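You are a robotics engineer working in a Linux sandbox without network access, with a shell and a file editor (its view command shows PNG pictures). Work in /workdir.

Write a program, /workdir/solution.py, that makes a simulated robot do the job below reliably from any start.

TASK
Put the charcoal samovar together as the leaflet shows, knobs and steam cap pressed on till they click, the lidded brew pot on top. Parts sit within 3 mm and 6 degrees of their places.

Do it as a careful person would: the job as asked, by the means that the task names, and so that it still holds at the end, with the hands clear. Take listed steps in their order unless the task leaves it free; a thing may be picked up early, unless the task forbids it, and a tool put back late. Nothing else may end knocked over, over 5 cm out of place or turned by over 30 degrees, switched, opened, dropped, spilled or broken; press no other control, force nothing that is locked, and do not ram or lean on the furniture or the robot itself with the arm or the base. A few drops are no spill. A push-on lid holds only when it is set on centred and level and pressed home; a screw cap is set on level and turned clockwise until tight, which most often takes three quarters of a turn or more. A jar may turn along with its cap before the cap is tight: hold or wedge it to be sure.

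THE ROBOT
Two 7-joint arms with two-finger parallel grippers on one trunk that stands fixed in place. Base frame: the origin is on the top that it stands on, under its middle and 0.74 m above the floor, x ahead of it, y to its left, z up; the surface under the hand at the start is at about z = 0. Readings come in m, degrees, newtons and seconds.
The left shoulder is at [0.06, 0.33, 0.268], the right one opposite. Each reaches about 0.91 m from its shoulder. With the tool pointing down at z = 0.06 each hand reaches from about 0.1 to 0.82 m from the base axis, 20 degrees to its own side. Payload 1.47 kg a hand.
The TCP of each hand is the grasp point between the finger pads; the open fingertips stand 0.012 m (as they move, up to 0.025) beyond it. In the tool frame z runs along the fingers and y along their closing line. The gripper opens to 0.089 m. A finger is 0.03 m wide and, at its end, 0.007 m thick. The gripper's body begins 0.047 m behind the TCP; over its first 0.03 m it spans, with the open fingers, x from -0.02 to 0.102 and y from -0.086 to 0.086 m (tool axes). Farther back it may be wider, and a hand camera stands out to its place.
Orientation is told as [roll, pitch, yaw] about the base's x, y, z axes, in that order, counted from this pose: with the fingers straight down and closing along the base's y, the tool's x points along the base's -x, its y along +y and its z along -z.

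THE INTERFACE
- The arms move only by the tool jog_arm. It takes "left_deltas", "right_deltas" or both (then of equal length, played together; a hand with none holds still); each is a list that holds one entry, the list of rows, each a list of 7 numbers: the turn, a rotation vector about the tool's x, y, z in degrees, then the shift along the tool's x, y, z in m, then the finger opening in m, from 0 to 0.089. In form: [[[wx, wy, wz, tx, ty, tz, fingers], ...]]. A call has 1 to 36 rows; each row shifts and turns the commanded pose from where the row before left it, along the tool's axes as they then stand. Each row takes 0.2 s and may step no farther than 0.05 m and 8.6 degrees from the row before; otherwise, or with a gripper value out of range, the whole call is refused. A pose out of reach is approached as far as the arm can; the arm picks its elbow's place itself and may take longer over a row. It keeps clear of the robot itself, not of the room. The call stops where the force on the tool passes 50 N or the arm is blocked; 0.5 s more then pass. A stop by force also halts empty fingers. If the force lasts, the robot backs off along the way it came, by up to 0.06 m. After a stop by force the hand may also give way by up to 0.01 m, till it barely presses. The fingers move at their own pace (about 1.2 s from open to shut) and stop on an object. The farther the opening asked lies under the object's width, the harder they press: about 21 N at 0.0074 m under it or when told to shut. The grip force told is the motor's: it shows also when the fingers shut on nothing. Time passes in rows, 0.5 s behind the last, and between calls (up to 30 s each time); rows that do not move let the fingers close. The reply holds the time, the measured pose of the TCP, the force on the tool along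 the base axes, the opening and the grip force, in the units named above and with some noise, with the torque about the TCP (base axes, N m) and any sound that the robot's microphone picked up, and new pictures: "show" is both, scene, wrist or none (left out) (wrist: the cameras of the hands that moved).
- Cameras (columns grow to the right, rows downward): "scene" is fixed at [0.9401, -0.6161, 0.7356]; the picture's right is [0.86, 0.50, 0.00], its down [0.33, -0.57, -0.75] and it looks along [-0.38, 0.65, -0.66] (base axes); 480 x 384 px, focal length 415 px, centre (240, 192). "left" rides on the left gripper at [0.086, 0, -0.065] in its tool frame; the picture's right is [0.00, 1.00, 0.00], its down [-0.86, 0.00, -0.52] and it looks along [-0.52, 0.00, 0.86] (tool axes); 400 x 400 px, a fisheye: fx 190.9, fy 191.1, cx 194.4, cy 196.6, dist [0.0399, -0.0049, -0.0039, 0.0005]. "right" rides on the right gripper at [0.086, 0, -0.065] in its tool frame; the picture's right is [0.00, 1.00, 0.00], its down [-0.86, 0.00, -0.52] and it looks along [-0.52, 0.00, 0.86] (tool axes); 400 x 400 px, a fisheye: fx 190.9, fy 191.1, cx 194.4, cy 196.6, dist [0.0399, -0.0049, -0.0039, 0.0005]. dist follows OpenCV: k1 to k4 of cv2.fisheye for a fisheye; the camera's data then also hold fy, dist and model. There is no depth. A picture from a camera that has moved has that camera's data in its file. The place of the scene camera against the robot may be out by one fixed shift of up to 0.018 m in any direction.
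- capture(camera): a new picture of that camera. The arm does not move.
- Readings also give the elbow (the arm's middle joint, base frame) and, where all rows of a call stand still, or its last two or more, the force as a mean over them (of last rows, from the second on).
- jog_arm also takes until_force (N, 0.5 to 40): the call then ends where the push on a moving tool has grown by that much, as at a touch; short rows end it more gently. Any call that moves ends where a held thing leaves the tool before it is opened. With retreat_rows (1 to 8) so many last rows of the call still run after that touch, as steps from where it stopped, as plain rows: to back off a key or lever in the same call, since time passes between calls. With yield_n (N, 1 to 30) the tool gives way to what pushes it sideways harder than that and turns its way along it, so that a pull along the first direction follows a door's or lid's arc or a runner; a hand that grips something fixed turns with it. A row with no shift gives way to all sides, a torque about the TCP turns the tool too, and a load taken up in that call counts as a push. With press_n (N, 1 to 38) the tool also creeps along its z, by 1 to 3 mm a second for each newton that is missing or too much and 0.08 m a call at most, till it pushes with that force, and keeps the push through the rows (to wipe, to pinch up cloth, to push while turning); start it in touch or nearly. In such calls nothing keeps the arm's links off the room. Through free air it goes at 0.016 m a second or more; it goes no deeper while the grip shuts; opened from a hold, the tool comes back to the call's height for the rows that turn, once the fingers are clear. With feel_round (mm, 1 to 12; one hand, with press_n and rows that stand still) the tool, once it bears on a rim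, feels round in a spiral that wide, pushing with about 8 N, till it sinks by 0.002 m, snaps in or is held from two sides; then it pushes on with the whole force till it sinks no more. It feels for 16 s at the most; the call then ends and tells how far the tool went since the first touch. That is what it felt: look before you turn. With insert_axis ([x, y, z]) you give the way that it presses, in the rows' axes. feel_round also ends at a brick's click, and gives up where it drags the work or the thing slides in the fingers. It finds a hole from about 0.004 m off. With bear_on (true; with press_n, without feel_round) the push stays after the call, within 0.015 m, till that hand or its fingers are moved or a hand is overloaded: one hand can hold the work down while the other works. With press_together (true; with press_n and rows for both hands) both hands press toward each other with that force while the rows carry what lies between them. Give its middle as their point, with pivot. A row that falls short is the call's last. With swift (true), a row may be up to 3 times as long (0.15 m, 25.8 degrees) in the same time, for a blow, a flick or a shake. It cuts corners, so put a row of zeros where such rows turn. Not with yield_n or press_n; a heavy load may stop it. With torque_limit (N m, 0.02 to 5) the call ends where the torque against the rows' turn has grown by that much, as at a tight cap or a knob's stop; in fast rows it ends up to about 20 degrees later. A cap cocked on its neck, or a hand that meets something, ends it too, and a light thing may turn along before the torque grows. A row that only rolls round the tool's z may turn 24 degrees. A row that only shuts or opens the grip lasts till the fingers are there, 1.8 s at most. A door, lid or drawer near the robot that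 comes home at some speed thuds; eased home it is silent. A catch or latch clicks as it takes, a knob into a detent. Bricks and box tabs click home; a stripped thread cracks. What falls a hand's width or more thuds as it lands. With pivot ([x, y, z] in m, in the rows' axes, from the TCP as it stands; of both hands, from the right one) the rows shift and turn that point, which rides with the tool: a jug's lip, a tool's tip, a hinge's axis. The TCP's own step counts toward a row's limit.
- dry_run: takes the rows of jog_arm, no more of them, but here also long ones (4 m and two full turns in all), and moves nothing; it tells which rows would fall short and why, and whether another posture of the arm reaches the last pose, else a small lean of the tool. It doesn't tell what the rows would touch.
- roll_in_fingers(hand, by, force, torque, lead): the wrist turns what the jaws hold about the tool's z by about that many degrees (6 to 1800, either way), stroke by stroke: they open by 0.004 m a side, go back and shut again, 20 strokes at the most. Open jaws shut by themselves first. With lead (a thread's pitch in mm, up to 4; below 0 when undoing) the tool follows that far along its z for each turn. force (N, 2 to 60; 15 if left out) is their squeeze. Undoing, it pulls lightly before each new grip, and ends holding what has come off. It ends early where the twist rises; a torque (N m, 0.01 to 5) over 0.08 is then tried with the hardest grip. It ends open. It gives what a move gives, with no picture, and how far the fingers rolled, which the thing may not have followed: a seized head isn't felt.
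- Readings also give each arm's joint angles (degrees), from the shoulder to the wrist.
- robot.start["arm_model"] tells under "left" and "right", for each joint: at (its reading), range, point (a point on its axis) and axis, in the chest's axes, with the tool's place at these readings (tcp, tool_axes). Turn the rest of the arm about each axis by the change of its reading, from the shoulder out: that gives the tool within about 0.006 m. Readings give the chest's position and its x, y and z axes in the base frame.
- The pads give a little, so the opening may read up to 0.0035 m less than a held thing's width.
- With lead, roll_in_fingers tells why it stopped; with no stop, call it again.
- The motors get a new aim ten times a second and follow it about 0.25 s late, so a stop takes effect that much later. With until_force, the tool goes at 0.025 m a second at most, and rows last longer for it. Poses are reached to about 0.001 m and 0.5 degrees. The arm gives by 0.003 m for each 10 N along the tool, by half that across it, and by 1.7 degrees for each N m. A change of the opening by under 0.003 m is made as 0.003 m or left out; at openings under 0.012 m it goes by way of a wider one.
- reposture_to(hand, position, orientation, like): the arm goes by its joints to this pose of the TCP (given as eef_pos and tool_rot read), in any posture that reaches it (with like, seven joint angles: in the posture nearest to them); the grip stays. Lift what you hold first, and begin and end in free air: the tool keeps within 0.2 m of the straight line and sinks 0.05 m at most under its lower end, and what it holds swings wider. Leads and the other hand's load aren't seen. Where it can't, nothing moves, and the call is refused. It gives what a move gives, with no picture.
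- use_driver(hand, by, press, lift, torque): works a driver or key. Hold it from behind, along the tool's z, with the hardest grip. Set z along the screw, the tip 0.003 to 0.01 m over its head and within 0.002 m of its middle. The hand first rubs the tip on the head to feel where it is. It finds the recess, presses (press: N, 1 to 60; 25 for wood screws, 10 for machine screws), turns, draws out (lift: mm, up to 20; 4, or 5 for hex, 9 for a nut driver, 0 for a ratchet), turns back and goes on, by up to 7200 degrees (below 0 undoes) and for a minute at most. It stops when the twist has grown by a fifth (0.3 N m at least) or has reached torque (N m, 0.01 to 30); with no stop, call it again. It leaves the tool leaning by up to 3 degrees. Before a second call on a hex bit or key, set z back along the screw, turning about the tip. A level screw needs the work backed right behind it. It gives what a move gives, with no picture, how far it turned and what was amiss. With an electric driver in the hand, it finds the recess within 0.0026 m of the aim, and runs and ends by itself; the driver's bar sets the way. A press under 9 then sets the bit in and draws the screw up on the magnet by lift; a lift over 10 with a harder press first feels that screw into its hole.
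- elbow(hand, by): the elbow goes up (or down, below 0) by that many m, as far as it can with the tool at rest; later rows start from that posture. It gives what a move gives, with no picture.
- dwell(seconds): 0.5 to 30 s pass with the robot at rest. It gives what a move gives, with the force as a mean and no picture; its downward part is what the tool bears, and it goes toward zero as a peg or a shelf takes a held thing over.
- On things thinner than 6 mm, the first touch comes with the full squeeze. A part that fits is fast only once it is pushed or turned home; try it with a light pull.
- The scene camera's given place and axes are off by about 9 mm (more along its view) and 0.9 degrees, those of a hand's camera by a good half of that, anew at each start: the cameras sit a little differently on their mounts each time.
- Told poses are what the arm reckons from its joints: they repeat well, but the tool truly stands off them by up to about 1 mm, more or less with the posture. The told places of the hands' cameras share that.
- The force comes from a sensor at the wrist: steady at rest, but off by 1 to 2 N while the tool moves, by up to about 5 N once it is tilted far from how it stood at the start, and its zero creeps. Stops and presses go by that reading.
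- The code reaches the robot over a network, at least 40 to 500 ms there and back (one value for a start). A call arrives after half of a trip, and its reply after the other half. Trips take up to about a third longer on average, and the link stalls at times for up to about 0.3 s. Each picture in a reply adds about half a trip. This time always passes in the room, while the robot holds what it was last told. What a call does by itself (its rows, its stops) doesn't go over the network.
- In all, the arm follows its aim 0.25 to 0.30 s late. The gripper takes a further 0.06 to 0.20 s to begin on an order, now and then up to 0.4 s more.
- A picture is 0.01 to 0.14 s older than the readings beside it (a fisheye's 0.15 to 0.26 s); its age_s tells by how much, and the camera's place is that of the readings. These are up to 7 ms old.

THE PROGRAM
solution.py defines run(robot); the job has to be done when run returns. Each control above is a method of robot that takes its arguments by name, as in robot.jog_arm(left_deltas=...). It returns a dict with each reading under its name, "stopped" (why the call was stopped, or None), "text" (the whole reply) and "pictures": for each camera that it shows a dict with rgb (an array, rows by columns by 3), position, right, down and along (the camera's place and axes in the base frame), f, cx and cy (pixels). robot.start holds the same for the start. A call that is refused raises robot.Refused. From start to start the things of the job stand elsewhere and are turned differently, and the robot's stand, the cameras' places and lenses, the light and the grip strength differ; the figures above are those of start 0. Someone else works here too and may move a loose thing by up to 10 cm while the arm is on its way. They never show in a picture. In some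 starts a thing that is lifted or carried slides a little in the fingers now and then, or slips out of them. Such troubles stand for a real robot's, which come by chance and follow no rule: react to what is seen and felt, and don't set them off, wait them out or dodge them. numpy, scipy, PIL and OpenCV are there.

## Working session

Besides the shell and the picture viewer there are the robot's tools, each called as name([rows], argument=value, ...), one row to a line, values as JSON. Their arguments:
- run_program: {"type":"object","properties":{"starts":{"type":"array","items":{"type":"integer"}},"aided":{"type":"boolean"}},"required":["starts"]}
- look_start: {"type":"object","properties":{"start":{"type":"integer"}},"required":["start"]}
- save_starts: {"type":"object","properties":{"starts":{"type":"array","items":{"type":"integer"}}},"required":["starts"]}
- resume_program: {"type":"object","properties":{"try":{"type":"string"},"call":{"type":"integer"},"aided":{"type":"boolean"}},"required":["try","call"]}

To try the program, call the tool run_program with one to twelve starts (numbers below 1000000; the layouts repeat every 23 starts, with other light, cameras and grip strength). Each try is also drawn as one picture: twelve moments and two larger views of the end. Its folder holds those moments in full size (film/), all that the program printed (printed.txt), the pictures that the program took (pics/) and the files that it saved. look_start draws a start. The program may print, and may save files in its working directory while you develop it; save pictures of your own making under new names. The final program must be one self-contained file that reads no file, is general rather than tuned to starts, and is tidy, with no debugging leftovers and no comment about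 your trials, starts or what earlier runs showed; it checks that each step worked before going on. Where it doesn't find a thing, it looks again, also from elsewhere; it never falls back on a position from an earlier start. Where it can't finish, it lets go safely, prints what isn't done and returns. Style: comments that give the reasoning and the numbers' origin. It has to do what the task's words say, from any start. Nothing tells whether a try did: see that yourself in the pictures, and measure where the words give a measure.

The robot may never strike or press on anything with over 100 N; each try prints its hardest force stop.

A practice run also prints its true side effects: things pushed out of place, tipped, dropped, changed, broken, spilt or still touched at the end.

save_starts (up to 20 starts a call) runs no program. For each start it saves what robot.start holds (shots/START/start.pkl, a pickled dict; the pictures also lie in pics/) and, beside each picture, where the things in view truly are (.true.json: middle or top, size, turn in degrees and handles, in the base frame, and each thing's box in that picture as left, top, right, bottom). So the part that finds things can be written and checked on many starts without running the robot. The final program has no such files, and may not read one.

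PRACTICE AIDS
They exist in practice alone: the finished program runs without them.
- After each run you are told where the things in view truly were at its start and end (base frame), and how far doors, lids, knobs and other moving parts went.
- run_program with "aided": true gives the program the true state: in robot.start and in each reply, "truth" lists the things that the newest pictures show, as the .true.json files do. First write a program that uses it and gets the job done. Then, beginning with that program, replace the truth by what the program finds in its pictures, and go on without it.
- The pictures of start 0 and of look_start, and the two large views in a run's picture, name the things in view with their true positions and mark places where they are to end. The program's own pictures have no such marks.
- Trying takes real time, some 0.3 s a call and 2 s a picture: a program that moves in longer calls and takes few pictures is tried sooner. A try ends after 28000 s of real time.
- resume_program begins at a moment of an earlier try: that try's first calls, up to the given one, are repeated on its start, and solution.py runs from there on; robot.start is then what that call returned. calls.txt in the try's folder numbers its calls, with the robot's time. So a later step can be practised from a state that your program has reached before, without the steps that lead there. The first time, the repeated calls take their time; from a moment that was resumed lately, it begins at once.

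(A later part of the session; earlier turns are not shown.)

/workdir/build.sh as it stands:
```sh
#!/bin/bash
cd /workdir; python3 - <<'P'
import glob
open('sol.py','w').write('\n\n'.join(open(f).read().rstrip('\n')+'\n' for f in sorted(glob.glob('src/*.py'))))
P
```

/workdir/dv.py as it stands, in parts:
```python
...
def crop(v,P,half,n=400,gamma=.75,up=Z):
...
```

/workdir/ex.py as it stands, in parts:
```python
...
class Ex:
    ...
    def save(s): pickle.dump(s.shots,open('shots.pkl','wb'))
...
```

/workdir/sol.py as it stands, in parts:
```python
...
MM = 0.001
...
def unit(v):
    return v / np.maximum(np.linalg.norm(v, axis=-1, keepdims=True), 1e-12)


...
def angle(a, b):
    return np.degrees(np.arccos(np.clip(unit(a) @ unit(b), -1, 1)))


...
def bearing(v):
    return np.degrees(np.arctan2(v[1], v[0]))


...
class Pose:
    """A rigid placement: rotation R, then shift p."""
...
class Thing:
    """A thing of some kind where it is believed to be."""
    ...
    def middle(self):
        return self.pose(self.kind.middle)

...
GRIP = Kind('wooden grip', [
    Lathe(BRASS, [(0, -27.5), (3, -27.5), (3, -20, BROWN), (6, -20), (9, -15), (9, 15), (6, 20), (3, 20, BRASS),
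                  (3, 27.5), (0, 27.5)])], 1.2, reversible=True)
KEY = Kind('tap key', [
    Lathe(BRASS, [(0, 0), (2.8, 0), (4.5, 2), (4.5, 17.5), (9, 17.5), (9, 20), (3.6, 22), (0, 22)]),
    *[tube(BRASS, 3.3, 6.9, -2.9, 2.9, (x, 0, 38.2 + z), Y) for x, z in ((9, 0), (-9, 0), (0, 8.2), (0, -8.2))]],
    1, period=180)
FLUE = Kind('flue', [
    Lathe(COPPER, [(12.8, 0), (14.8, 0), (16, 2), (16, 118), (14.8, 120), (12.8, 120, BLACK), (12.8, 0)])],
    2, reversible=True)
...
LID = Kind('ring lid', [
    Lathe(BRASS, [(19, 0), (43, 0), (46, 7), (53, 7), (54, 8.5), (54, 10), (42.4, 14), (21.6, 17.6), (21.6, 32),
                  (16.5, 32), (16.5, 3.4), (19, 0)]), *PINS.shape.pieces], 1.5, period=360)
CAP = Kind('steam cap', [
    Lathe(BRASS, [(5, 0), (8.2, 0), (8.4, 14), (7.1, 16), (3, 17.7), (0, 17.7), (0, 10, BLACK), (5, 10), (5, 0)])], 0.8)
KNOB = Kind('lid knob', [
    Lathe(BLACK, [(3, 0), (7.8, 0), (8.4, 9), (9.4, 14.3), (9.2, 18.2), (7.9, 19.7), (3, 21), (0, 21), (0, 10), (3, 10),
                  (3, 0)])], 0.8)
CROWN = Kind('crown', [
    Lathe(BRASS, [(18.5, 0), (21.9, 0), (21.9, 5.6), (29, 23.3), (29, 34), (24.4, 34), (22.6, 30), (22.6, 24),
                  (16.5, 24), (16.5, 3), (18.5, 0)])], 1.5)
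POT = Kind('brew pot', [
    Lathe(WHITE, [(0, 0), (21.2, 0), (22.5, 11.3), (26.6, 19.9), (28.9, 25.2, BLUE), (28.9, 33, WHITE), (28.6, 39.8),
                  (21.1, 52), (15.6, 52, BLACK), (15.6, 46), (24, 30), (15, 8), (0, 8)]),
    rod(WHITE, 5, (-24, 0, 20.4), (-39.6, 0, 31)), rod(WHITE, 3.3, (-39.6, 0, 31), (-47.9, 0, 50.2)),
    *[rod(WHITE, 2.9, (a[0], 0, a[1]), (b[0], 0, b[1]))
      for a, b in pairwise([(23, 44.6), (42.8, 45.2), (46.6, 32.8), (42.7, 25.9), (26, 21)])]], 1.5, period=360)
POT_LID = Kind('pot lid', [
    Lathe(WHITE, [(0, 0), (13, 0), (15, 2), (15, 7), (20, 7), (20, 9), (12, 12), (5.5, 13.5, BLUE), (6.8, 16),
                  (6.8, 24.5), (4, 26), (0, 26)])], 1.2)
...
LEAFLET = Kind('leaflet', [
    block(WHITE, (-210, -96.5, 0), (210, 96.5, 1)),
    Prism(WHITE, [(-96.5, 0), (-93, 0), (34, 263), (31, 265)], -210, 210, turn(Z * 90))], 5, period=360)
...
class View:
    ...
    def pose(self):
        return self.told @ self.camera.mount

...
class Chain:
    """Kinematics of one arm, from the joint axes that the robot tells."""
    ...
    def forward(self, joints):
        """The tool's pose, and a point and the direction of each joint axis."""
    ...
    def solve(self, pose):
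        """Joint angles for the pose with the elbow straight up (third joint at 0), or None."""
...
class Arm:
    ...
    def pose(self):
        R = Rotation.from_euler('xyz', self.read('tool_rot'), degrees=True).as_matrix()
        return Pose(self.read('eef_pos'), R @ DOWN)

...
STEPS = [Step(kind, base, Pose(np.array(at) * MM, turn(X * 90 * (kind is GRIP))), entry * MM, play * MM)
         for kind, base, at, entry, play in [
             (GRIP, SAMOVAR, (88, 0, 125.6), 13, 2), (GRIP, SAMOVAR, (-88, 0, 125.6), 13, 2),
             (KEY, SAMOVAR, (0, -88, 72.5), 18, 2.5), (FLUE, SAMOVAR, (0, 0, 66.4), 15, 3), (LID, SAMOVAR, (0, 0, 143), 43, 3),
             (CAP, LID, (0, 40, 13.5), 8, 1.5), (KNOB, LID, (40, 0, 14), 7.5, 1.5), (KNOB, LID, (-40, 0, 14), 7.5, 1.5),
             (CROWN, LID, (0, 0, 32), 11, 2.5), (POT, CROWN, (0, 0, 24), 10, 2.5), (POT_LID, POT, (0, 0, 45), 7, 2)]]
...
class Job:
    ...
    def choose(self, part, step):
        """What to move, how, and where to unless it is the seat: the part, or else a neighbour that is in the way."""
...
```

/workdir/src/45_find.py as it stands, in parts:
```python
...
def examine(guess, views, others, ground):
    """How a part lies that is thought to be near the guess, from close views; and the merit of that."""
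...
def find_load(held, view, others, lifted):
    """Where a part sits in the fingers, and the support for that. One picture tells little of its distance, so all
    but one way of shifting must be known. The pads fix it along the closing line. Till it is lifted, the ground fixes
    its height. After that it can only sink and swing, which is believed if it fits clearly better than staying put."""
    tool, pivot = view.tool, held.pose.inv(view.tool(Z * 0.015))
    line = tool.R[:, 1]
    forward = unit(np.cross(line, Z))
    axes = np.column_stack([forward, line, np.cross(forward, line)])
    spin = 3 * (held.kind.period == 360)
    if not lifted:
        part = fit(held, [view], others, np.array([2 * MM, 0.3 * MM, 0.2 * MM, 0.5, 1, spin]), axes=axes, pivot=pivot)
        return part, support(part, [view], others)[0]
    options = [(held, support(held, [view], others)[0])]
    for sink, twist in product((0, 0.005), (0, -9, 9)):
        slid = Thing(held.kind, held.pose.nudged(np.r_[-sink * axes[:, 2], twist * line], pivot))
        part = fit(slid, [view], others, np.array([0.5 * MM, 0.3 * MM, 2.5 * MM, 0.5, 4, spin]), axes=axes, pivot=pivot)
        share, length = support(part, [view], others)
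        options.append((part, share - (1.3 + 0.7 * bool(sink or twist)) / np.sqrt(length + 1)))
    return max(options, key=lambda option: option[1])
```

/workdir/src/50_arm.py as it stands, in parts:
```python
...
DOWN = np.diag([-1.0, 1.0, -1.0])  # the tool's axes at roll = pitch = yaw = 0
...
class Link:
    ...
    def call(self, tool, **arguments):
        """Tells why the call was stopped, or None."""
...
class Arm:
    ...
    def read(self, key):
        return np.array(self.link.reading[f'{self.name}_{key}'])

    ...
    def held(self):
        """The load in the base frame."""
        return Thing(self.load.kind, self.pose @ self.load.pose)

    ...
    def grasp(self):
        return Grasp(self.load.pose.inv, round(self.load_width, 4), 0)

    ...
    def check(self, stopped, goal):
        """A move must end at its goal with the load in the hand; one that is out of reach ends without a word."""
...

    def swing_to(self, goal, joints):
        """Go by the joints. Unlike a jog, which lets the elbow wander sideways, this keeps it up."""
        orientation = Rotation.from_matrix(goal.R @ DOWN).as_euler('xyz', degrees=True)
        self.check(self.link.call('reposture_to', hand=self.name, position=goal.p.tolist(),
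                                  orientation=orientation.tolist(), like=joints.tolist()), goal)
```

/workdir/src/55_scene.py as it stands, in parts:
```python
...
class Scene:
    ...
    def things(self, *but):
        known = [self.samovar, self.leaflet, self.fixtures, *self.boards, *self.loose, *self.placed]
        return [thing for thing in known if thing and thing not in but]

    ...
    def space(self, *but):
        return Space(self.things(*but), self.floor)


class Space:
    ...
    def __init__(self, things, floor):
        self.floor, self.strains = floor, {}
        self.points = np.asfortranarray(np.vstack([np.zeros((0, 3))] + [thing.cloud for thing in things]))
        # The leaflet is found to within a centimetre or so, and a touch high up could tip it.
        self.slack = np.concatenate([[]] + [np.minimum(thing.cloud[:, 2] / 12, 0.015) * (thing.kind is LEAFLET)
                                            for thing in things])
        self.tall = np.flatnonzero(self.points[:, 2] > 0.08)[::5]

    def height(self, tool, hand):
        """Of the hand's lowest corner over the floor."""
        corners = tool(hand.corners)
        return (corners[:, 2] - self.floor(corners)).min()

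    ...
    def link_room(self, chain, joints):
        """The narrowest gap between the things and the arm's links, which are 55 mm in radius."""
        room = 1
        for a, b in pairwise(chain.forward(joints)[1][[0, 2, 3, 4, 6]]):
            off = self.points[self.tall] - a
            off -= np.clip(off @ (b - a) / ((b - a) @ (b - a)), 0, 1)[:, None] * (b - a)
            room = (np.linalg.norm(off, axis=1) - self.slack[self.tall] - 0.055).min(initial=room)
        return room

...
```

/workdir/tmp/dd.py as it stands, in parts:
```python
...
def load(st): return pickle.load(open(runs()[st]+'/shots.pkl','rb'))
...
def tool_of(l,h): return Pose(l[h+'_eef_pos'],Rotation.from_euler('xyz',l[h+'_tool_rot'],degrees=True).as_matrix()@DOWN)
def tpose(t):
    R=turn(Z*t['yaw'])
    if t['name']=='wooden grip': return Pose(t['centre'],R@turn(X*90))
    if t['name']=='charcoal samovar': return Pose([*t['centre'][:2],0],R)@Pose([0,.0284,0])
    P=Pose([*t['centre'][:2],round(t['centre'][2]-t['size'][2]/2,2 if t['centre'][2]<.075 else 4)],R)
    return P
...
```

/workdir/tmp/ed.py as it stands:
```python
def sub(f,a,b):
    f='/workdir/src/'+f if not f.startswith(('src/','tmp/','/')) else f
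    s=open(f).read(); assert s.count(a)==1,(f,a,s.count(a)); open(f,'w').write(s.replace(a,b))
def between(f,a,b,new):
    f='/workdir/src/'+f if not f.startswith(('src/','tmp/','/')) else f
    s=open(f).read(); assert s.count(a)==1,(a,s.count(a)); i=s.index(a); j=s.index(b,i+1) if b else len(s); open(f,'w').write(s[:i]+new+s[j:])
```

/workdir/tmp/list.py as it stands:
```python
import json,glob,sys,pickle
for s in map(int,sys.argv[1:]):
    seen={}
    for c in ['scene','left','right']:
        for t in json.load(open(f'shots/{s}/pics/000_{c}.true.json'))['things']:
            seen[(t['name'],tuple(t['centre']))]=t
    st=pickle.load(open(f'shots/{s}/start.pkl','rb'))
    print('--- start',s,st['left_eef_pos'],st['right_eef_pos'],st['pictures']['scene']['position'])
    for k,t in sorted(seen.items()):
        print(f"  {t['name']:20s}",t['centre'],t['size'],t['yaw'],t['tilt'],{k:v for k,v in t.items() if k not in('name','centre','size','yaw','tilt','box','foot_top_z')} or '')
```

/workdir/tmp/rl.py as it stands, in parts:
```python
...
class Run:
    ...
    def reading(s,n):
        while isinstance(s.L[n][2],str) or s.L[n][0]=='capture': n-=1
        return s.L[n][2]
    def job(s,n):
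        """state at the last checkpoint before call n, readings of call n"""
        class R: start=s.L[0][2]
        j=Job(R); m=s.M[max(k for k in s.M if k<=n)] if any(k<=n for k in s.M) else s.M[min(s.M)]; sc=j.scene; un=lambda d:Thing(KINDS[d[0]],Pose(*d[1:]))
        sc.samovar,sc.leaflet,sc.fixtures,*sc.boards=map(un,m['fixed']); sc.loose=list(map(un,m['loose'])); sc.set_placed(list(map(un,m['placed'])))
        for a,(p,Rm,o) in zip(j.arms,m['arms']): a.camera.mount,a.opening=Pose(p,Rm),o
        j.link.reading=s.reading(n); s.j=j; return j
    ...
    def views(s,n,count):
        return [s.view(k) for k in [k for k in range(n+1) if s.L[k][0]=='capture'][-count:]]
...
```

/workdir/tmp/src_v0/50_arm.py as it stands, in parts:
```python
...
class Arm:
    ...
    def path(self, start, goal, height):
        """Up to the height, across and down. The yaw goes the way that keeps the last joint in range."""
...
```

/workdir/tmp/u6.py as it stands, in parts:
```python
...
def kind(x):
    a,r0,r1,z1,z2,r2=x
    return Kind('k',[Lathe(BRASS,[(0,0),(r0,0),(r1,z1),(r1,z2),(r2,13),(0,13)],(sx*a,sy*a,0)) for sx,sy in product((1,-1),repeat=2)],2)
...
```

View /workdir/tmp/a.png

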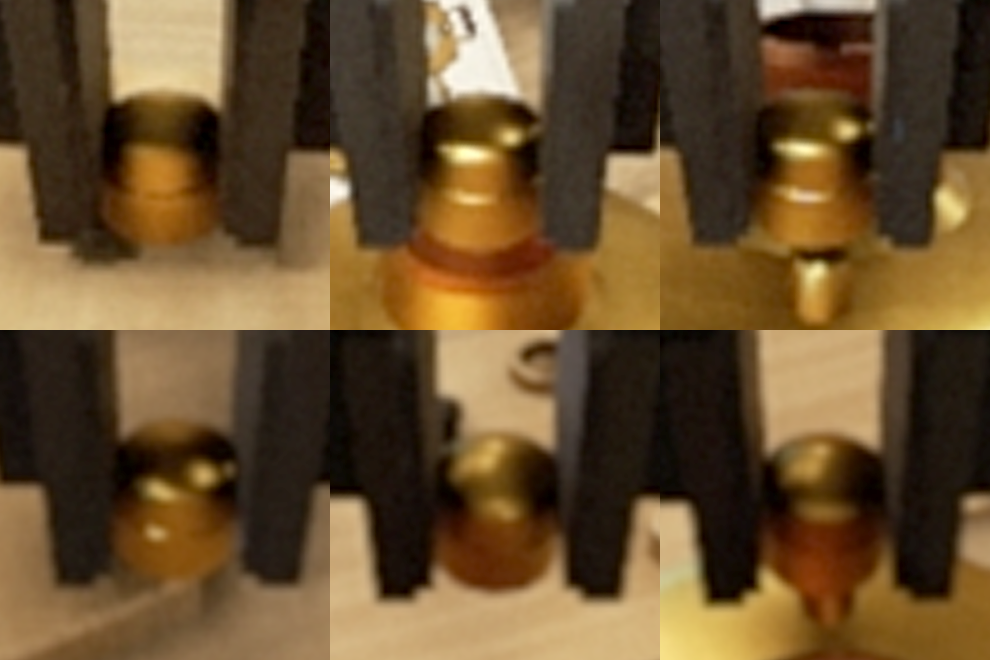

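```bash
cd /workdir && cat > tmp/v7.py <<'EOF'
from rl import *
np.set_printoptions(precision=1,suppress=True)
r=Run('019_start53'); j=r.job(105); arm=j.arms[1]; sc=j.scene
u=[u for u in r.L[0][2]['truth'] if 'leaflet' in u['name']][0]; print(u, sc.leaflet.pose.p*1e3, bearing(sc.leaflet.pose.R[:,0]))
def rooms(q):
    P=arm.chain.forward(q)[1][[0,2,3,4,6]]; out=[]; C=sc.leaflet.cloud
    for a,b in pairwise(P):
        off=C-a; s=np.clip(off@(b-a)/((b-a)@(b-a)),0,1); off=off-s[:,None]*(b-a); d=np.linalg.norm(off,axis=1); k=d.argmin(); out.append((round(d[k]*1e3),round(s[k],2),(C[k]*1e3).round().tolist()))
    return out[:2]
for n in (100,101,103,105,106,108,109,110,111,112,156,158,159,162,168):
    l=r.reading(n); q=np.array(l['right_joint angles']); s=arm.chain.solve(tool_of(l,'right'))
    print(n,q,np.array(l['right_elbow'])*1e3,rooms(q),'| solved',s[:4],rooms(s)[0][0])
print(arm.chain.points*1e3)
EOF
./py tmp/v7.py
```

```text
{'name': 'samovar leaflet', 'centre': [0.2, -0.038, 0.133], 'size': [0.42, 0.193, 0.265], 'yaw': 90.0, 'tilt': 0, 'foot_top_z': [0.0, 0.265]} [199.8 -40.3   0. ] 90.712629156766
100 [ 15.   37.5  -1.5  68.6   0.9  73.9 133.4] [ 273.  -273.9  469. ] [(118, np.float64(0.26), [170.0, -244.0, 264.0]), (230, np.float64(1.0), [171.0, -243.0, 265.0])] | solved [14.  37.5  0.  68.5] 118
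101 [ 15.5  43.7  -2.1  79.1   1.6  57.2 133.4] [ 292.  -267.9  444. ] [(110, np.float64(0.29), [170.0, -244.0, 264.0]), (217, np.float64(1.0), [171.0, -243.0, 265.0])] | solved [14.  43.7  0.  79.2] 111
103 [ 15.9  37.5  -2.9  69.1   1.8  73.4 133.3] [ 271.9 -272.1  469. ] [(117, np.float64(0.26), [170.0, -244.0, 264.0]), (229, np.float64(1.0), [171.0, -243.0, 265.0])] | solved [14.  37.5  0.  69.1] 118
105 [11.6 44.1  2.  56.8  1.3 88.7 15.7] [ 296.  -280.1  442.1] [(111, np.float64(0.29), [170.0, -244.0, 264.0]), (220, np.float64(1.0), [171.0, -243.0, 265.0])] | solved [12.6 44.   0.  56.9] 111
106 [11.7 56.9  1.8 54.4  1.1 78.  15.4] [ 327.9 -273.   384. ] [(94, np.float64(0.35), [170.0, -244.0, 264.0]), (199, np.float64(1.0), [171.0, -243.0, 265.0])] | solved [12.6 56.8  0.  54.7] 94
108 [11.7 57.9  1.9 53.1  1.2 78.7 15.4] [ 330.1 -271.8  378.9] [(93, np.float64(0.35), [170.0, -244.0, 264.0]), (198, np.float64(1.0), [171.0, -243.0, 265.0])] | solved [12.6 57.7  0.  53.5] 92
109 [11.7 57.9  1.9 59.5  1.2 71.9 15. ] [ 330.1 -271.8  378.9] [(93, np.float64(0.35), [170.0, -244.0, 264.0]), (198, np.float64(1.0), [171.0, -243.0, 265.0])] | solved [12.7 57.9  0.  59.5] 92
110 [11.6 57.1  1.8 53.1  1.1 78.8 15.1] [ 329.2 -273.   382.9] [(94, np.float64(0.35), [170.0, -244.0, 264.0]), (199, np.float64(1.0), [171.0, -243.0, 265.0])] | solved [12.5 57.   0.  53.5] 94
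111 [11.7 58.   1.9 34.4  1.1 96.1 15.6] [ 330.  -272.1  379.1] [(93, np.float64(0.35), [170.0, -244.0, 264.0]), (197, np.float64(1.0), [171.0, -243.0, 265.0])] | solved [12.4 57.6  0.  35.1] 93
112 [11.7 58.   1.8 33.5  1.  96.6 15.6] [ 330.  -272.1  379.1] [(93, np.float64(0.35), [170.0, -244.0, 264.0]), (197, np.float64(1.0), [171.0, -243.0, 265.0])] | solved [12.3 58.1  0.  33.2] 92
156 [ 16.   37.6  -3.1  68.9   2.   73.5 133. ] [ 273.2 -272.   468. ] [(117, np.float64(0.26), [170.0, -244.0, 264.0]), (229, np.float64(1.0), [171.0, -243.0, 265.0])] | solved [14.  37.5  0.  69. ] 118
158 [11.8 57.4  2.9 33.2  0.1 98.2 16.7] [ 328.9 -270.9  382.1] [(94, np.float64(0.35), [170.0, -244.0, 264.0]), (198, np.float64(1.0), [171.0, -243.0, 265.0])] | solved [12.7 57.5  0.  33.1] 93
159 [12.6 56.6  0.  55.8  2.9 76.9 14.9] [ 327.1 -269.9  385.9] [(94, np.float64(0.35), [170.0, -244.0, 264.0]), (199, np.float64(1.0), [171.0, -243.0, 265.0])] | solved [12.6 56.6  0.  55.9] 94
162 [12.9 57.9  0.1 60.5  2.7 70.9 14.5] [ 328.9 -268.   379. ] [(92, np.float64(0.36), [170.0, -244.0, 264.0]), (196, np.float64(1.0), [171.0, -243.0, 265.0])] | solved [13.  57.8  0.  60.7] 92
168 [13.  55.8  0.  60.5  2.5 73.  14.7] [ 325.2 -268.8  389. ] [(95, np.float64(0.35), [170.0, -244.0, 264.0]), (199, np.float64(1.0), [171.0, -243.0, 265.0])] | solved [13.  55.8  0.  60.5] 95
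[[  59.8 -329.9  268.1]
 [  59.8 -329.9  268.1]
 [  11.8 -512.5  492.2]
 [  54.2 -493.5  516.7]
 [ 337.3 -290.5  560.2]
 [ 337.3 -290.5  560.2]
 [ 394.5 -240.6  463.1]]
```

```bash
cd /workdir && ls runs/019_start53/film/ && python3 - <<'EOF'
from PIL import Image
import glob
f=sorted(glob.glob('/workdir/runs/019_start53/film/*'))
a=[Image.open(x) for x in f[4:6]]
print(a[0].size)
im=Image.new('RGB',(1500,600))
for i,x in enumerate(a): im.paste(x.crop((0,0,300,240)).resize((750,600),Image.BICUBIC),(750*i,0))
im.save('/workdir/tmp/a.png')
EOF
```

```text
00_0s.png
01_40s.png
02_109s.png
03_158s.png
04_226s.png
05_316s.png
06_486s.png
07_674s.png
08_834s.png
09_981s.png
10_1214s.png
11_1360s.png
(640, 400)
```

View /workdir/tmp/a.png

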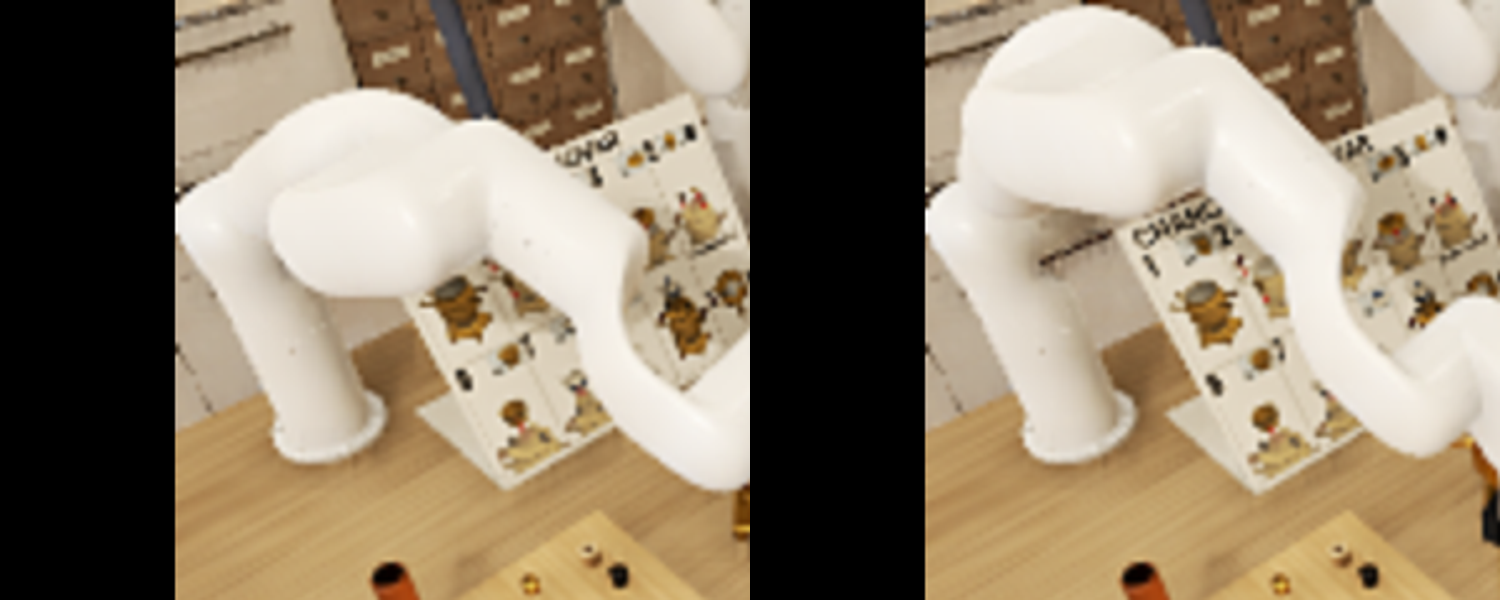

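```bash
cd /workdir && grep -l "upper arm" runs/*/printed.txt runs/*/calls.txt 2>/dev/null; ls runs; head -5 runs/012_start7/calls.txt; ls runs/012_start7; grep -h "upper arm" runs/*/printed.txt | cut -c1-200 | head -20
```

```text
runs/007_start14/printed.txt
runs/019_start53/printed.txt
002_start1
004_start0
005_start13
006_start14
007_start14
008_start22
008_start5
008_start6
009_start11
010_start11
011_start16
011_start21
012_start0
012_start1
012_start13
012_start15
012_start19
012_start2
012_start3
012_start5
012_start7
012_start8
013_start11
014_start11
015_start0
016_start44
017_start39
018_start30
019_start25
019_start53
1 5.6 s jog_arm
2 11.3 s jog_arm
3 16.1 s jog_arm
4 16.2 s capture
5 19.5 s jog_arm
calls.txt
film
film.png
pics
printed.txt
shots.pkl
solution.py
STOPPED stopped in row 5 (right hand): the arm was blocked (upper arm on something outside); the commanded pose is now the measured one
STOPPED stopped in row 5 (right hand): the arm was blocked (upper arm on something outside); the commanded pose is now the measured one
STOPPED stopped in row 7 (right hand): the arm was blocked (upper arm on something outside); the commanded pose is now the measured one
STOPPED stopped in row 5 (right hand): the arm was blocked (upper arm on something outside); the commanded pose is now the measured one
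STOPPED stopped in row 8 (right hand): the arm was blocked (upper arm on something outside); the commanded pose is now the measured one
STOPPED stopped in row 4 (right hand): the arm was blocked (upper arm on something outside); the commanded pose is now the measured one
Trying again: the right arm was stopped: stopped in row 10 (right hand): the arm was blocked (upper arm on something outside); the commanded pose is now the measured one.
Trying again: the right arm was stopped: stopped in row 5 (right hand): the arm was blocked (upper arm on something outside); the commanded pose is now the measured one.
```

```bash
cd /workdir && grep -B1 -A2 "upper arm" runs/007_start14/printed.txt | cut -c1-260 | head -40; cat > tmp/v8.py <<'EOF'
"""leaflet's top edge in the frame of the upper arm, over all logged postures"""
from rl import *
np.set_printoptions(precision=0,suppress=True)
out={'left':[],'right':[]}
for d in sorted(glob.glob('runs/01[3-9]*')):
    try: L=pickle.load(open(d+'/log.pkl','rb'))
    except Exception: continue
    s=L[0][2]; u=[u for u in s.get('truth',[]) if 'leaflet' in u['name']]
    if not u: continue
    lf=Thing(LEAFLET,tpose(u[0])); edge=lf.pose(np.linspace([-.21,.0325,.265],[.21,.0325,.265],85))
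    for h in out:
        ch=Chain(s['arm_model'][h],Pose(s['chest position'],np.array(s['chest axes']).T))
        for n,(name,a,r) in enumerate(L):
            if name=='capture' or isinstance(r,str): continue
            q=np.array(r[h+'_joint angles']); _,P,A=ch.forward(q)
            z=unit(P[2]-P[0]); y=A[1]*np.sign(A[1][1])*-ch.side; x=np.cross(y,z); x*=-np.sign(x[2]); loc=(edge-P[0])@np.column_stack([x,y,z]); k=np.hypot(loc[:,0],loc[:,1]).argmin()
            out[h].append((np.hypot(*loc[k,:2])*1e3,loc[k]*1e3,q[:3],d[5:],n,'upper' in str(r.get('stopped'))))
for h in out:
    print(h,'(dist, [below, inward, along])'); seen=set()
    for o in sorted(out[h],key=lambda o:o[0]):
        key=(o[3],*(o[1]//8))
        if key not in seen and len(seen)<14: seen.add(key); print('  %.0f'%o[0],*o[1:])
EOF
./py tmp/v8.py
```

```text
STOPPED stopped in row 5 (right hand): the arm was blocked (upper arm on something outside); the commanded pose is now the measured one
STOPPED stopped in row 5 (right hand): the arm was blocked (upper arm on something outside); the commanded pose is now the measured one
STOPPED stopped in row 7 (right hand): the arm was blocked (upper arm on something outside); the commanded pose is now the measured one
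STOPPED stopped in row 5 (right hand): the arm was blocked (upper arm on something outside); the commanded pose is now the measured one
STOPPED stopped in row 8 (right hand): the arm was blocked (upper arm on something outside); the commanded pose is now the measured one
STOPPED stopped in row 4 (right hand): the arm was blocked (upper arm on something outside); the commanded pose is now the measured one
left (dist, [below, inward, along])
  98 [ 95.  24. 183.] [35. 63. -0.] 019_start25 295 False
  113 [112.  19. 174.] [37. 58. -1.] 019_start25 299 False
  114 [110.  28. 174.] [34. 58.  1.] 019_start25 291 False
  131 [129. -25. 161.] [49. 52.  1.] 019_start25 184 False
  136 [133. -25. 157.] [49. 50.  1.] 019_start25 187 False
  140 [138.  23. 154.] [36. 49. -1.] 019_start25 294 False
  142 [140.  25. 152.] [35. 48.  0.] 019_start25 297 False
  143 [133.  51. 127.] [40. 44. -2.] 018_start30 177 False
  145 [143. -24. 149.] [48. 47.  1.] 019_start25 181 False
  153 [152.  14. 141.] [38. 43. -3.] 019_start25 298 False
  153 [151.  25. 140.] [35. 44. -0.] 019_start25 290 False
  155 [154.  17. 139.] [37. 43. -1.] 019_start25 301 False
  155 [152.  31. 138.] [33. 43.  2.] 019_start25 293 False
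  157 [140.  71. 145.] [38. 47.  2.] 017_start39 18 False
right (dist, [below, inward, along])
  73 [ 73.  -4. 114.] [39. 58.  0.] 019_start53 180 False
  77 [ 76.  -4. 112.] [39. 57.  0.] 019_start53 179 False
  85 [ 85.  -3. 105.] [38. 52. -0.] 019_start53 173 False
  87 [ 87.  -3. 103.] [38. 51. -0.] 019_start53 170 False
  88 [ 68.  56. 103.] [13. 58.  0.] 019_start53 162 False
  89 [ 89.  -3. 102.] [38. 50. -0.] 019_start53 171 False
  89 [ 67.  58. 102.] [12. 58.  2.] 019_start53 111 True
  92 [ 88.  27. 103.] [15. 50.  0.] 017_start39 246 False
  94 [76. 56. 97.] [13. 53.  0.] 019_start53 169 False
  97 [92. 33. 98.] [12. 48. -0.] 017_start39 244 False
  98 [98.  7. 97.] [23. 46.  1.] 017_start39 390 False
  98 [85. 50. 93.] [16. 49. -2.] 019_start53 251 False
  99 [99.  7. 96.] [23. 45.  1.] 017_start39 389 False
  100 [ 89.  46. 114.] [26. 53.  3.] 019_start25 128 False
```

```bash
cd /workdir && cat > tmp/e2.py <<'EOF'
import sys; sys.path.insert(0,'tmp')
from ed import *
sub('src/55_scene.py','''        """The narrowest gap between the things and the arm's links, which are 55 mm in radius."""
        room = 1
        for a, b in pairwise(chain.forward(joints)[1][[0, 2, 3, 4, 6]]):
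''','''        """The narrowest gap between the things and the arm's links, which are 55 mm in radius. The first 13 cm of
        the upper arm bulge by as much again towards the robot's middle."""
        _, points, axes = chain.forward(joints)
        bulge = points[0] - 0.055 * axes[1] * np.sign(axes[1, 1]) * chain.side
        room = 1
        for a, b in [*pairwise(points[[0, 2, 3, 4, 6]]), (bulge, bulge + 0.13 * unit(points[2] - points[0]))]:
''')
sub('src/50_arm.py','''    def swing_to(self, goal, joints):
        """Go by the joints. Unlike a jog, which lets the elbow wander sideways, this keeps it up."""
        orientation = Rotation.from_matrix(goal.R @ DOWN).as_euler('xyz', degrees=True)
        self.check(self.link.call('reposture_to', hand=self.name, position=goal.p.tolist(),
                                  orientation=orientation.tolist(), like=joints.tolist()), goal)
''','''    def swing_to(self, goal, joints, splits=2):
        """Go by the joints. Unlike a jog, which lets the elbow wander sideways, this keeps it up.
        A swing that is refused for its wide arc is made in halves."""
        orientation = Rotation.from_matrix(goal.R @ DOWN).as_euler('xyz', degrees=True)
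        try:
            stopped = self.link.call('reposture_to', hand=self.name, position=goal.p.tolist(),
                                     orientation=orientation.tolist(), like=joints.tolist())
        except Trouble:
            if not splits:
                raise
            halfway = (self.read('joint angles') + joints) / 2
            self.swing_to(self.chain.forward(halfway)[0], halfway, splits - 1)
            return self.swing_to(goal, joints, splits - 1)
        self.check(stopped, goal)
''')
sub('src/45_find.py','''    its height. After that it can only sink and swing, which is believed if it fits clearly better than staying put."""''',
'''    its height. After that it can only sink and swing, which is believed if it fits clearly better than staying put.
    The outline of a small, round part hardly shows a swing, and its reflections feign one; so there is little allowed."""''')
sub('src/45_find.py','''    for sink, twist in product((0, 0.005), (0, -9, 9)):
''','''    twists, leeway = ((0, -9, 9), 4) if held.kind.radius > 0.025 else ((0,), 1.5)
    for sink, twist in product((0, 0.005), twists):
''')
sub('src/45_find.py','2.5 * MM, 0.5, 4, spin]','2.5 * MM, 0.5, leeway, spin]')
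EOF
python3 tmp/e2.py && ./build.sh && cat > tmp/v9.py <<'EOF'
from rl import *
np.set_printoptions(precision=1,suppress=True)
r=Run('019_start53'); j=r.job(105); arm=j.arms[1]; sp=j.scene.space()
for n in (109,162,180,169,251): print(n, sp.link_room(arm.chain,np.array(r.reading(n)['right_joint angles']))*1e3)
g=min((p for p in j.scene.loose if p.kind is GRIP),key=lambda p:-p.middle[0])
g,_=g,0; g.pose=examine(g,r.views(102,3),j.scene.things(g),j.scene.ground)[0].pose
p,pl,d=j.choose(g,STEPS[1]); print(pl.arm.name,pl.cost,bool(d),angle((g.pose@pl.grasp.pose).axis,-Z))
a=r.L[244][1]; q0=np.array(r.reading(243)['right_joint angles']); q1=np.array(a['like']); print(q0,q1,a['position'])
P=np.array([arm.chain.forward(q)[0].p for q in np.linspace(q0,q1,9)]); print(P*1e3)
print([ (k.name,round(k.radius*1e3)) for k in (GRIP,KEY,FLUE,LID,CAP,KNOB,CROWN,POT,POT_LID)])
EOF
./py tmp/v9.py; (timeout 900 ./py tmp/pt.py 0 1 2 3 4 5 6 7 8 9 10 11 > tmp/pt_a.txt 2>&1 &); (timeout 900 ./py tmp/pt.py 12 13 14 15 16 17 18 19 20 21 22 > tmp/pt_b.txt 2>&1 &)
```

```text
109 3.295108546621732
162 3.47777384499038
180 10.867809002063042
169 11.481589997819626
251 19.988067556424927
right 2.8973654455590214 False 0.01995302335437055
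[-28.3  10.5  -0.6  99.3  45.   93.1  58.6] [ 63.1  13.7   0.   96.  -47.4  89.  115.2] [0.441889845375402, 0.024190664233659374, 0.3144000000000001]
[[ 541.5 -393.4  315.3]
 [ 526.5 -331.8  284.5]
 [ 509.3 -282.9  261.7]
 [ 495.2 -242.3  247.8]
 [ 486.5 -204.1  243.2]
 [ 482.  -161.9  248.1]
 [ 477.6 -110.8  262.1]
 [ 466.7  -48.4  284.5]
 [ 441.9   24.2  314.4]]
[('wooden grip', 28), ('tap key', 27), ('flue', 62), ('ring lid', 55), ('steam cap', 12), ('lid knob', 13), ('crown', 34), ('brew pot', 56), ('pot lid', 21)]
```

```bash
cd /workdir && pkill -f tmp/pt.py; cat > tmp/e3.py <<'EOF'
import sys; sys.path.insert(0,'tmp')
from ed import *
sub('src/55_scene.py','''        self.tall = np.flatnonzero(self.points[:, 2] > 0.08)[::5]
''','''        # What the arm's links could meet: a sample of all that is tall, and all of the leaflet's top edge.
        self.tall = np.union1d(np.flatnonzero(self.points[:, 2] > 0.08)[::5], np.flatnonzero(self.points[:, 2] > 0.26))
''')
EOF
python3 tmp/e3.py && ./build.sh && ./py tmp/v9.py | head -6; (timeout 1500 ./py tmp/pt.py 0 1 2 3 4 5 6 7 8 9 10 11 > tmp/pt_a.txt 2>&1 &); timeout 560 ./py tmp/pt.py 12 13 14 15 16 17 18 19 20 21 22 > tmp/pt_b.txt 2>&1; cat tmp/pt_a.txt tmp/pt_b.txt
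```

```text
109 0.2295506106298681
162 0.7036941345930567
180 6.75578268755219
169 8.820577597631212
251 17.850015003409165
right 2.9178130291065596 False 0.01995302335437055
0 OK [0.48 0.  ] grip:r3.2/10/10 grip:r3.2/40/42  key:r0.5/0/0 flue:r0.2/0/0  lid:l0.1/0/0  cap:r0.4/0/0 P10 knob:r0.2/0/0 P10 R>knob:r3.3/41/25/t15 knob:r0.2/0/0 P10 [14s] rown:l0.0/0/0  pot:l0.0/0/0  lid:l0.0/0/0
1 OK [ 0.6  -0.06] grip:r0.4/0/15 grip:r0.8/0/0  key:r0.5/0/0 R>flue:r1.8/40/50/t180 flue:r0.2/0/0  lid:l0.2/0/0  cap:r0.4/0/0 P10 knob:r0.3/0/0 P10 R>knob:r3.0/44/25/t15 knob:r0.1/0/0 P10 rown:l0.1/0/0  pot:l0.1/0/0  lid:l0.3/10/10
2 OK [0.58 0.03] grip:r1.3/0/15 grip:r1.9/0/0  key:l1.3/17/50 flue:r0.2/0/0  lid:l0.1/0/0  cap:r0.4/0/0 P10 knob:r0.1/0/0 P10 knob:r0.2/0/0 P10 rown:l0.1/23/0  pot:l0.0/0/0  lid:l0.8/15/20
3 OK [ 0.61 -0.05] grip:r0.7/0/15 grip:r2.7/20/20  key:r0.7/10/10 flue:r0.2/0/0  lid:r0.1/0/0 R> cap:r1.6/30/30/t120 R> cap:r2.4/43/23/t17  cap:r0.4/10/10 P10 [17s] knob:r0.2/0/0 P10 knob:r1.0/0/0 P10 rown:l0.1/0/0  pot:l0.1/10/10  lid:l0.3/10/10
4 OK [0.56 0.07] grip:r2.0/0/0 grip:r0.7/0/15  key:l0.5/0/0 flue:l0.2/0/0  lid:l0.2/0/0  cap:r0.4/0/0 P10 knob:l0.2/0/0 P10 knob:r0.2/0/0 P10 rown:l0.3/16/10  pot:l0.0/0/0  lid:l0.0/0/0
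5 OK [0.57 0.09] grip:r0.8/10/10 R>grip:l1.8/0/0/t90E grip:r0.3/0/15  key:r0.5/0/0 flue:r0.4/0/0  lid:l0.1/0/0  cap:r0.8/10/10 P10 R>knob:l3.4/20/23/t120 R>knob:r4.8/43/25/t15 knob:l0.2/0/0 P10 [13s] knob:r0.2/0/0 P10 rown:l0.0/0/0  pot:l0.0/0/0  lid:l0.0/0/0
6 OK [ 0.57 -0.03] R>grip:r1.6/0/0/t90 grip:r0.4/0/15 grip:r0.7/0/15  key:r0.6/10/10 flue:r0.2/0/0  lid:l0.1/0/0  cap:r0.4/0/0 P10 knob:r0.3/0/0 P10 knob:r0.9/10/10 P10 rown:l0.1/20/0  pot:l0.0/0/0  lid:l0.0/0/0
7 OK [ 0.53 -0.05] R>grip:r4.4/10/10/t90E grip:r0.4/0/15 grip:r3.4/0/0 R> key:r1.1/6/0/t100  key:r3.2/40/60 flue:r0.2/0/0  lid:l0.3/10/10  cap:r0.4/10/10 P10 knob:r0.2/0/0 P10 knob:r0.2/0/0 P10 rown:l0.1/0/0  pot:l0.0/0/0  lid:l0.0/0/0
8 OK [0.62 0.02] grip:r0.4/0/15 grip:r1.1/18/10  key:r0.6/0/0 flue:r0.3/0/0  lid:l0.1/13/0  cap:r0.8/10/10 P10 knob:r0.7/0/0 P10 knob:r0.4/10/10 P10 rown:l0.1/0/0  pot:l0.0/0/0  lid:l0.4/27/10
9 OK [ 0.61 -0.04] grip:r0.6/10/18 grip:r1.6/0/0  key:r0.5/0/0 flue:r0.3/0/0  lid:l0.2/10/10  cap:r0.6/0/0 P10 R>knob:r1.9/31/15/t85 R>knob:r2.5/45/26/t15 knob:r0.2/0/0 P10 [18s] knob:r0.3/0/0 P10 rown:l0.1/0/0  pot:l0.1/0/0  lid:l0.3/10/10
10 FAIL [ 0.51 -0.08] NOROUTE wooden grip STUCK t90 grip:r0.9/0/15  key:r0.9/10/10 flue:r1.9/30/30 NOROUTE  lid:l0.2/11/0 NOROUTE  cap:r1.6/20/20 P10 knob:r0.8/0/0 P10 knob:r1.8/20/20 P10 NOROUTE rown:l0.1/19/0  pot:l0.0/0/0  lid:l0.0/0/0
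12 OK [0.49 0.08] grip:l0.7/0/15 grip:r0.7/0/15  key:r1.9/20/20 flue:r0.2/0/0  lid:l0.2/0/0  cap:l0.4/0/0 P10 R>knob:r3.1/42/25/t15 knob:l0.1/0/0 P10 [12s] knob:r0.2/0/0 P10 rown:l0.4/6/20  pot:l0.0/0/0  lid:l0.0/0/0
13 OK [ 0.65 -0.02] R>grip:r7.6/10/10/t90E grip:r3.8/30/30 grip:r0.7/0/15  key:r0.5/0/0 flue:r0.4/10/10  lid:l0.2/10/10  cap:r0.8/10/10 P10 knob:r0.4/10/10 P10 knob:r0.2/0/0 P10 rown:l0.5/12/20  pot:r0.1/0/0  lid:l0.3/10/10
14 OK [ 0.54 -0.02] grip:r0.6/10/18 grip:r0.8/0/15  key:r0.5/0/0 flue:r0.3/0/0  lid:l0.1/0/0  cap:r0.4/0/0 P10 knob:r0.1/0/0 P10 knob:r0.2/0/0 P10 rown:l0.0/0/0  pot:l0.0/0/0  lid:l0.7/28/10
15 OK [ 0.63 -0.01] grip:r1.9/10/10 grip:r4.4/10/10  key:r0.5/0/0 flue:r0.3/0/0  lid:r0.1/10/0  cap:r0.7/10/10 P10 knob:r0.4/10/10 P10 knob:r0.2/0/0 P10 rown:l0.5/2/20  pot:l0.0/0/0  lid:l0.3/19/10
16 OK [ 0.57 -0.08] grip:r0.7/0/15 grip:r0.6/0/15  key:r0.5/0/0 R>flue:r2.0/33/60/t180 flue:r0.2/0/0  lid:r0.1/0/0  cap:r0.4/10/10 P10 R>knob:r1.7/30/30/t120 R>knob:r2.1/12/7/t85E R>knob:r2.2/45/26/t15 R>knob:r1.9/43/25/t15 knob:r0.2/0/0 P10 [25s] knob:r0.1/0/0 P10 rown:l0.0/0/0  pot:l0.0/0/0  lid:l0.3/10/10
17 OK [0.49 0.02] grip:r0.9/0/15 grip:r0.6/10/18  key:r0.5/0/0 R>flue:l2.2/33/60/t180 flue:l0.2/0/0  lid:l0.1/0/0  cap:l0.4/0/0 P10 knob:r0.1/0/0 P10 R>knob:r1.8/44/25/t15 knob:r0.2/0/0 P10 rown:l0.0/0/0  pot:l0.0/0/0  lid:l0.0/0/0
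18 OK [0.56 0.02] R>grip:r2.3/10/5/t90E grip:r0.4/0/15 grip:r0.7/0/15  key:r0.5/0/0 flue:r0.2/0/0  lid:l0.3/0/0  cap:r0.4/0/0 P10 knob:l0.1/0/0 P10 R>knob:r0.6/6/5/t85 R>knob:r1.8/45/25/t15 knob:r0.1/0/0 P10 [15s] rown:l0.2/0/0  pot:l0.0/0/0  lid:l0.0/0/0
19 OK [0.59 0.05] grip:r0.9/10/10 grip:r1.9/0/15  key:l0.5/0/0 R>flue:l1.2/38/40/t0 flue:r0.2/0/0  lid:l0.1/0/0  cap:l0.4/0/0 P10 R>knob:r4.1/32/35/t15 knob:l0.1/0/0 P10 [14s] knob:r0.2/0/0 P10 rown:l0.1/0/0  pot:l0.0/0/0  lid:l0.0/0/0
20 OK [ 0.55 -0.01] grip:r0.7/0/15 grip:r1.8/10/18  key:r0.5/0/0 flue:r0.2/0/0  lid:l0.1/12/0  cap:r0.4/0/0 P10 R>knob:r4.2/42/25/t15 knob:r0.2/0/0 P10 [12s] knob:r0.2/0/0 P10 rown:l0.1/0/0  pot:l0.0/0/0  lid:l0.0/0/0
21 OK [ 0.49 -0.06] grip:r1.3/10/18 grip:r1.9/0/0  key:r0.5/0/0 R>flue:r2.2/40/50/t180 flue:r0.2/0/0  lid:r0.1/0/0 R> cap:r0.2/6/5/t85 R> cap:r2.1/45/23/t17  cap:r0.4/0/0 P10 [19s] knob:r0.2/0/0 P10 knob:r0.1/0/0 P10 rown:l0.2/10/10  pot:l0.0/0/0  lid:l0.0/0/0
22 OK [ 0.47 -0.05] grip:r2.0/0/15 grip:r0.4/0/15  key:r0.5/0/0 flue:r0.2/0/0  lid:l0.1/11/0  cap:r0.5/10/10 P10 knob:r0.2/0/0 P10 knob:r0.1/0/0 P10 rown:l0.1/0/0  pot:l0.0/0/0  lid:l0.0/0/0
```

```bash
cd /workdir && cat tmp/pt_a.txt | tail -2 | cut -c1-300; for s in $(seq 0 22); do echo -n "$s: "; ./py tmp/list.py $s | grep -E "leaflet" | sort -u | tr '\n' ' '; echo; done; ./py tmp/list.py 10 | sort -u
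```

```text
10 FAIL [ 0.51 -0.08] NOROUTE wooden grip STUCK t90 grip:r0.9/0/15  key:r0.9/10/10 flue:r1.9/30/30 NOROUTE  lid:l0.2/11/0 NOROUTE  cap:r1.6/20/20 P10 knob:r0.8/0/0 P10 knob:r1.8/20/20 P10 NOROUTE rown:l0.1/19/0  pot:l0.0/0/0  lid:l0.0/0/0
11 OK [0.5  0.04] grip:r3.4/30/41 grip:l0.7/0/15  key:l0.5/0/0 flue:r0.2/0/0  lid:l0.1/0/0  cap:r0.4/0/0 P10 knob:l1.0/10/10 P10 knob:r0.7/0/0 P10 rown:l0.2/0/0  pot:l0.0/0/0  lid:l0.0/0/0
0:   samovar leaflet      [0.2, -0.03, 0.133] [0.42, 0.193, 0.265] 92.0 0  
1:   samovar leaflet      [0.246, -0.042, 0.133] [0.42, 0.193, 0.265] 90.0 0  
2:   samovar leaflet      [0.225, -0.021, 0.133] [0.42, 0.193, 0.265] 84.0 0  
3:   samovar leaflet      [0.192, -0.014, 0.133] [0.42, 0.193, 0.265] 82.0 0  
4:   samovar leaflet      [0.198, -0.011, 0.133] [0.42, 0.193, 0.265] 93.0 0  
5:   samovar leaflet      [0.216, -0.008, 0.133] [0.42, 0.193, 0.265] 100.0 0  
6:   samovar leaflet      [0.223, -0.002, 0.133] [0.42, 0.193, 0.265] 100.0 0  
7:   samovar leaflet      [0.2, -0.038, 0.133] [0.42, 0.193, 0.265] 90.0 0  
8:   samovar leaflet      [0.198, -0.03, 0.133] [0.42, 0.193, 0.265] 89.0 0  
9:   samovar leaflet      [0.186, -0.039, 0.133] [0.42, 0.193, 0.265] 88.0 0  
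10:   samovar leaflet      [0.188, -0.057, 0.133] [0.42, 0.193, 0.265] 86.0 0  
11:   samovar leaflet      [0.213, -0.051, 0.133] [0.42, 0.193, 0.265] 98.0 0  
12:   samovar leaflet      [0.186, -0.004, 0.133] [0.42, 0.193, 0.265] 88.0 0  
13:   samovar leaflet      [0.2, -0.044, 0.133] [0.42, 0.193, 0.265] 96.0 0  
14:   samovar leaflet      [0.213, -0.047, 0.133] [0.42, 0.193, 0.265] 86.0 0  
15:   samovar leaflet      [0.196, -0.037, 0.133] [0.42, 0.193, 0.265] 91.0 0  
16:   samovar leaflet      [0.213, -0.059, 0.133] [0.42, 0.193, 0.265] 91.0 0  
17:   samovar leaflet      [0.208, -0.026, 0.133] [0.42, 0.193, 0.265] 102.0 0  
18:   samovar leaflet      [0.238, -0.1, 0.133] [0.42, 0.193, 0.265] 87.0 0  
19:   samovar leaflet      [0.212, -0.046, 0.133] [0.42, 0.193, 0.265] 83.0 0  
20:   samovar leaflet      [0.191, -0.005, 0.133] [0.42, 0.193, 0.265] 90.0 0  
21:   samovar leaflet      [0.197, -0.039, 0.133] [0.42, 0.193, 0.265] 96.0 0  
22:   samovar leaflet      [0.19, -0.035, 0.133] [0.42, 0.193, 0.265] 97.0 0  
  black lid knob       [0.386, -0.433, 0.021] [0.02, 0.02, 0.021] -25.0 0 
  black lid knob       [0.576, -0.369, 0.021] [0.02, 0.02, 0.021] -48.0 0 
  brew pot lid         [0.619, 0.196, 0.023] [0.04, 0.04, 0.026] -150.0 0 
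  charcoal samovar     [0.499, -0.103, 0.075] [0.192, 0.173, 0.15] -15.0 0 
  copper flue          [0.43, -0.495, 0.07] [0.032, 0.032, 0.12] 70.0 0 
  drying board         [0.549, 0.164, 0.005] [0.24, 0.29, 0.01] 98.0 0 
  little brew pot      [0.671, 0.075, 0.036] [0.102, 0.058, 0.052] 83.0 0 
  polishing board      [0.518, -0.38, 0.015] [0.24, 0.29, 0.029] 91.0 0 
  ring lid             [0.413, 0.278, 0.024] [0.108, 0.108, 0.032] -79.0 11 
  samovar crown        [0.533, 0.298, 0.023] [0.058, 0.058, 0.034] 28.0 19 
  samovar leaflet      [0.188, -0.057, 0.133] [0.42, 0.193, 0.265] 86.0 0 
  steam cap            [0.519, -0.471, 0.019] [0.017, 0.017, 0.018] -68.0 0 
  tap key              [0.63, -0.296, 0.037] [0.032, 0.018, 0.053] -110.0 0 
  wooden grip          [0.432, -0.364, 0.019] [0.018, 0.055, 0.018] -1.0 0 
  wooden grip          [0.696, -0.356, 0.009] [0.018, 0.055, 0.018] -15.0 0 
--- start 10 [0.3846, 0.0747, 0.3411] [0.4016, -0.2307, 0.3224] [ 0.8685 -0.7897  0.7569]
```

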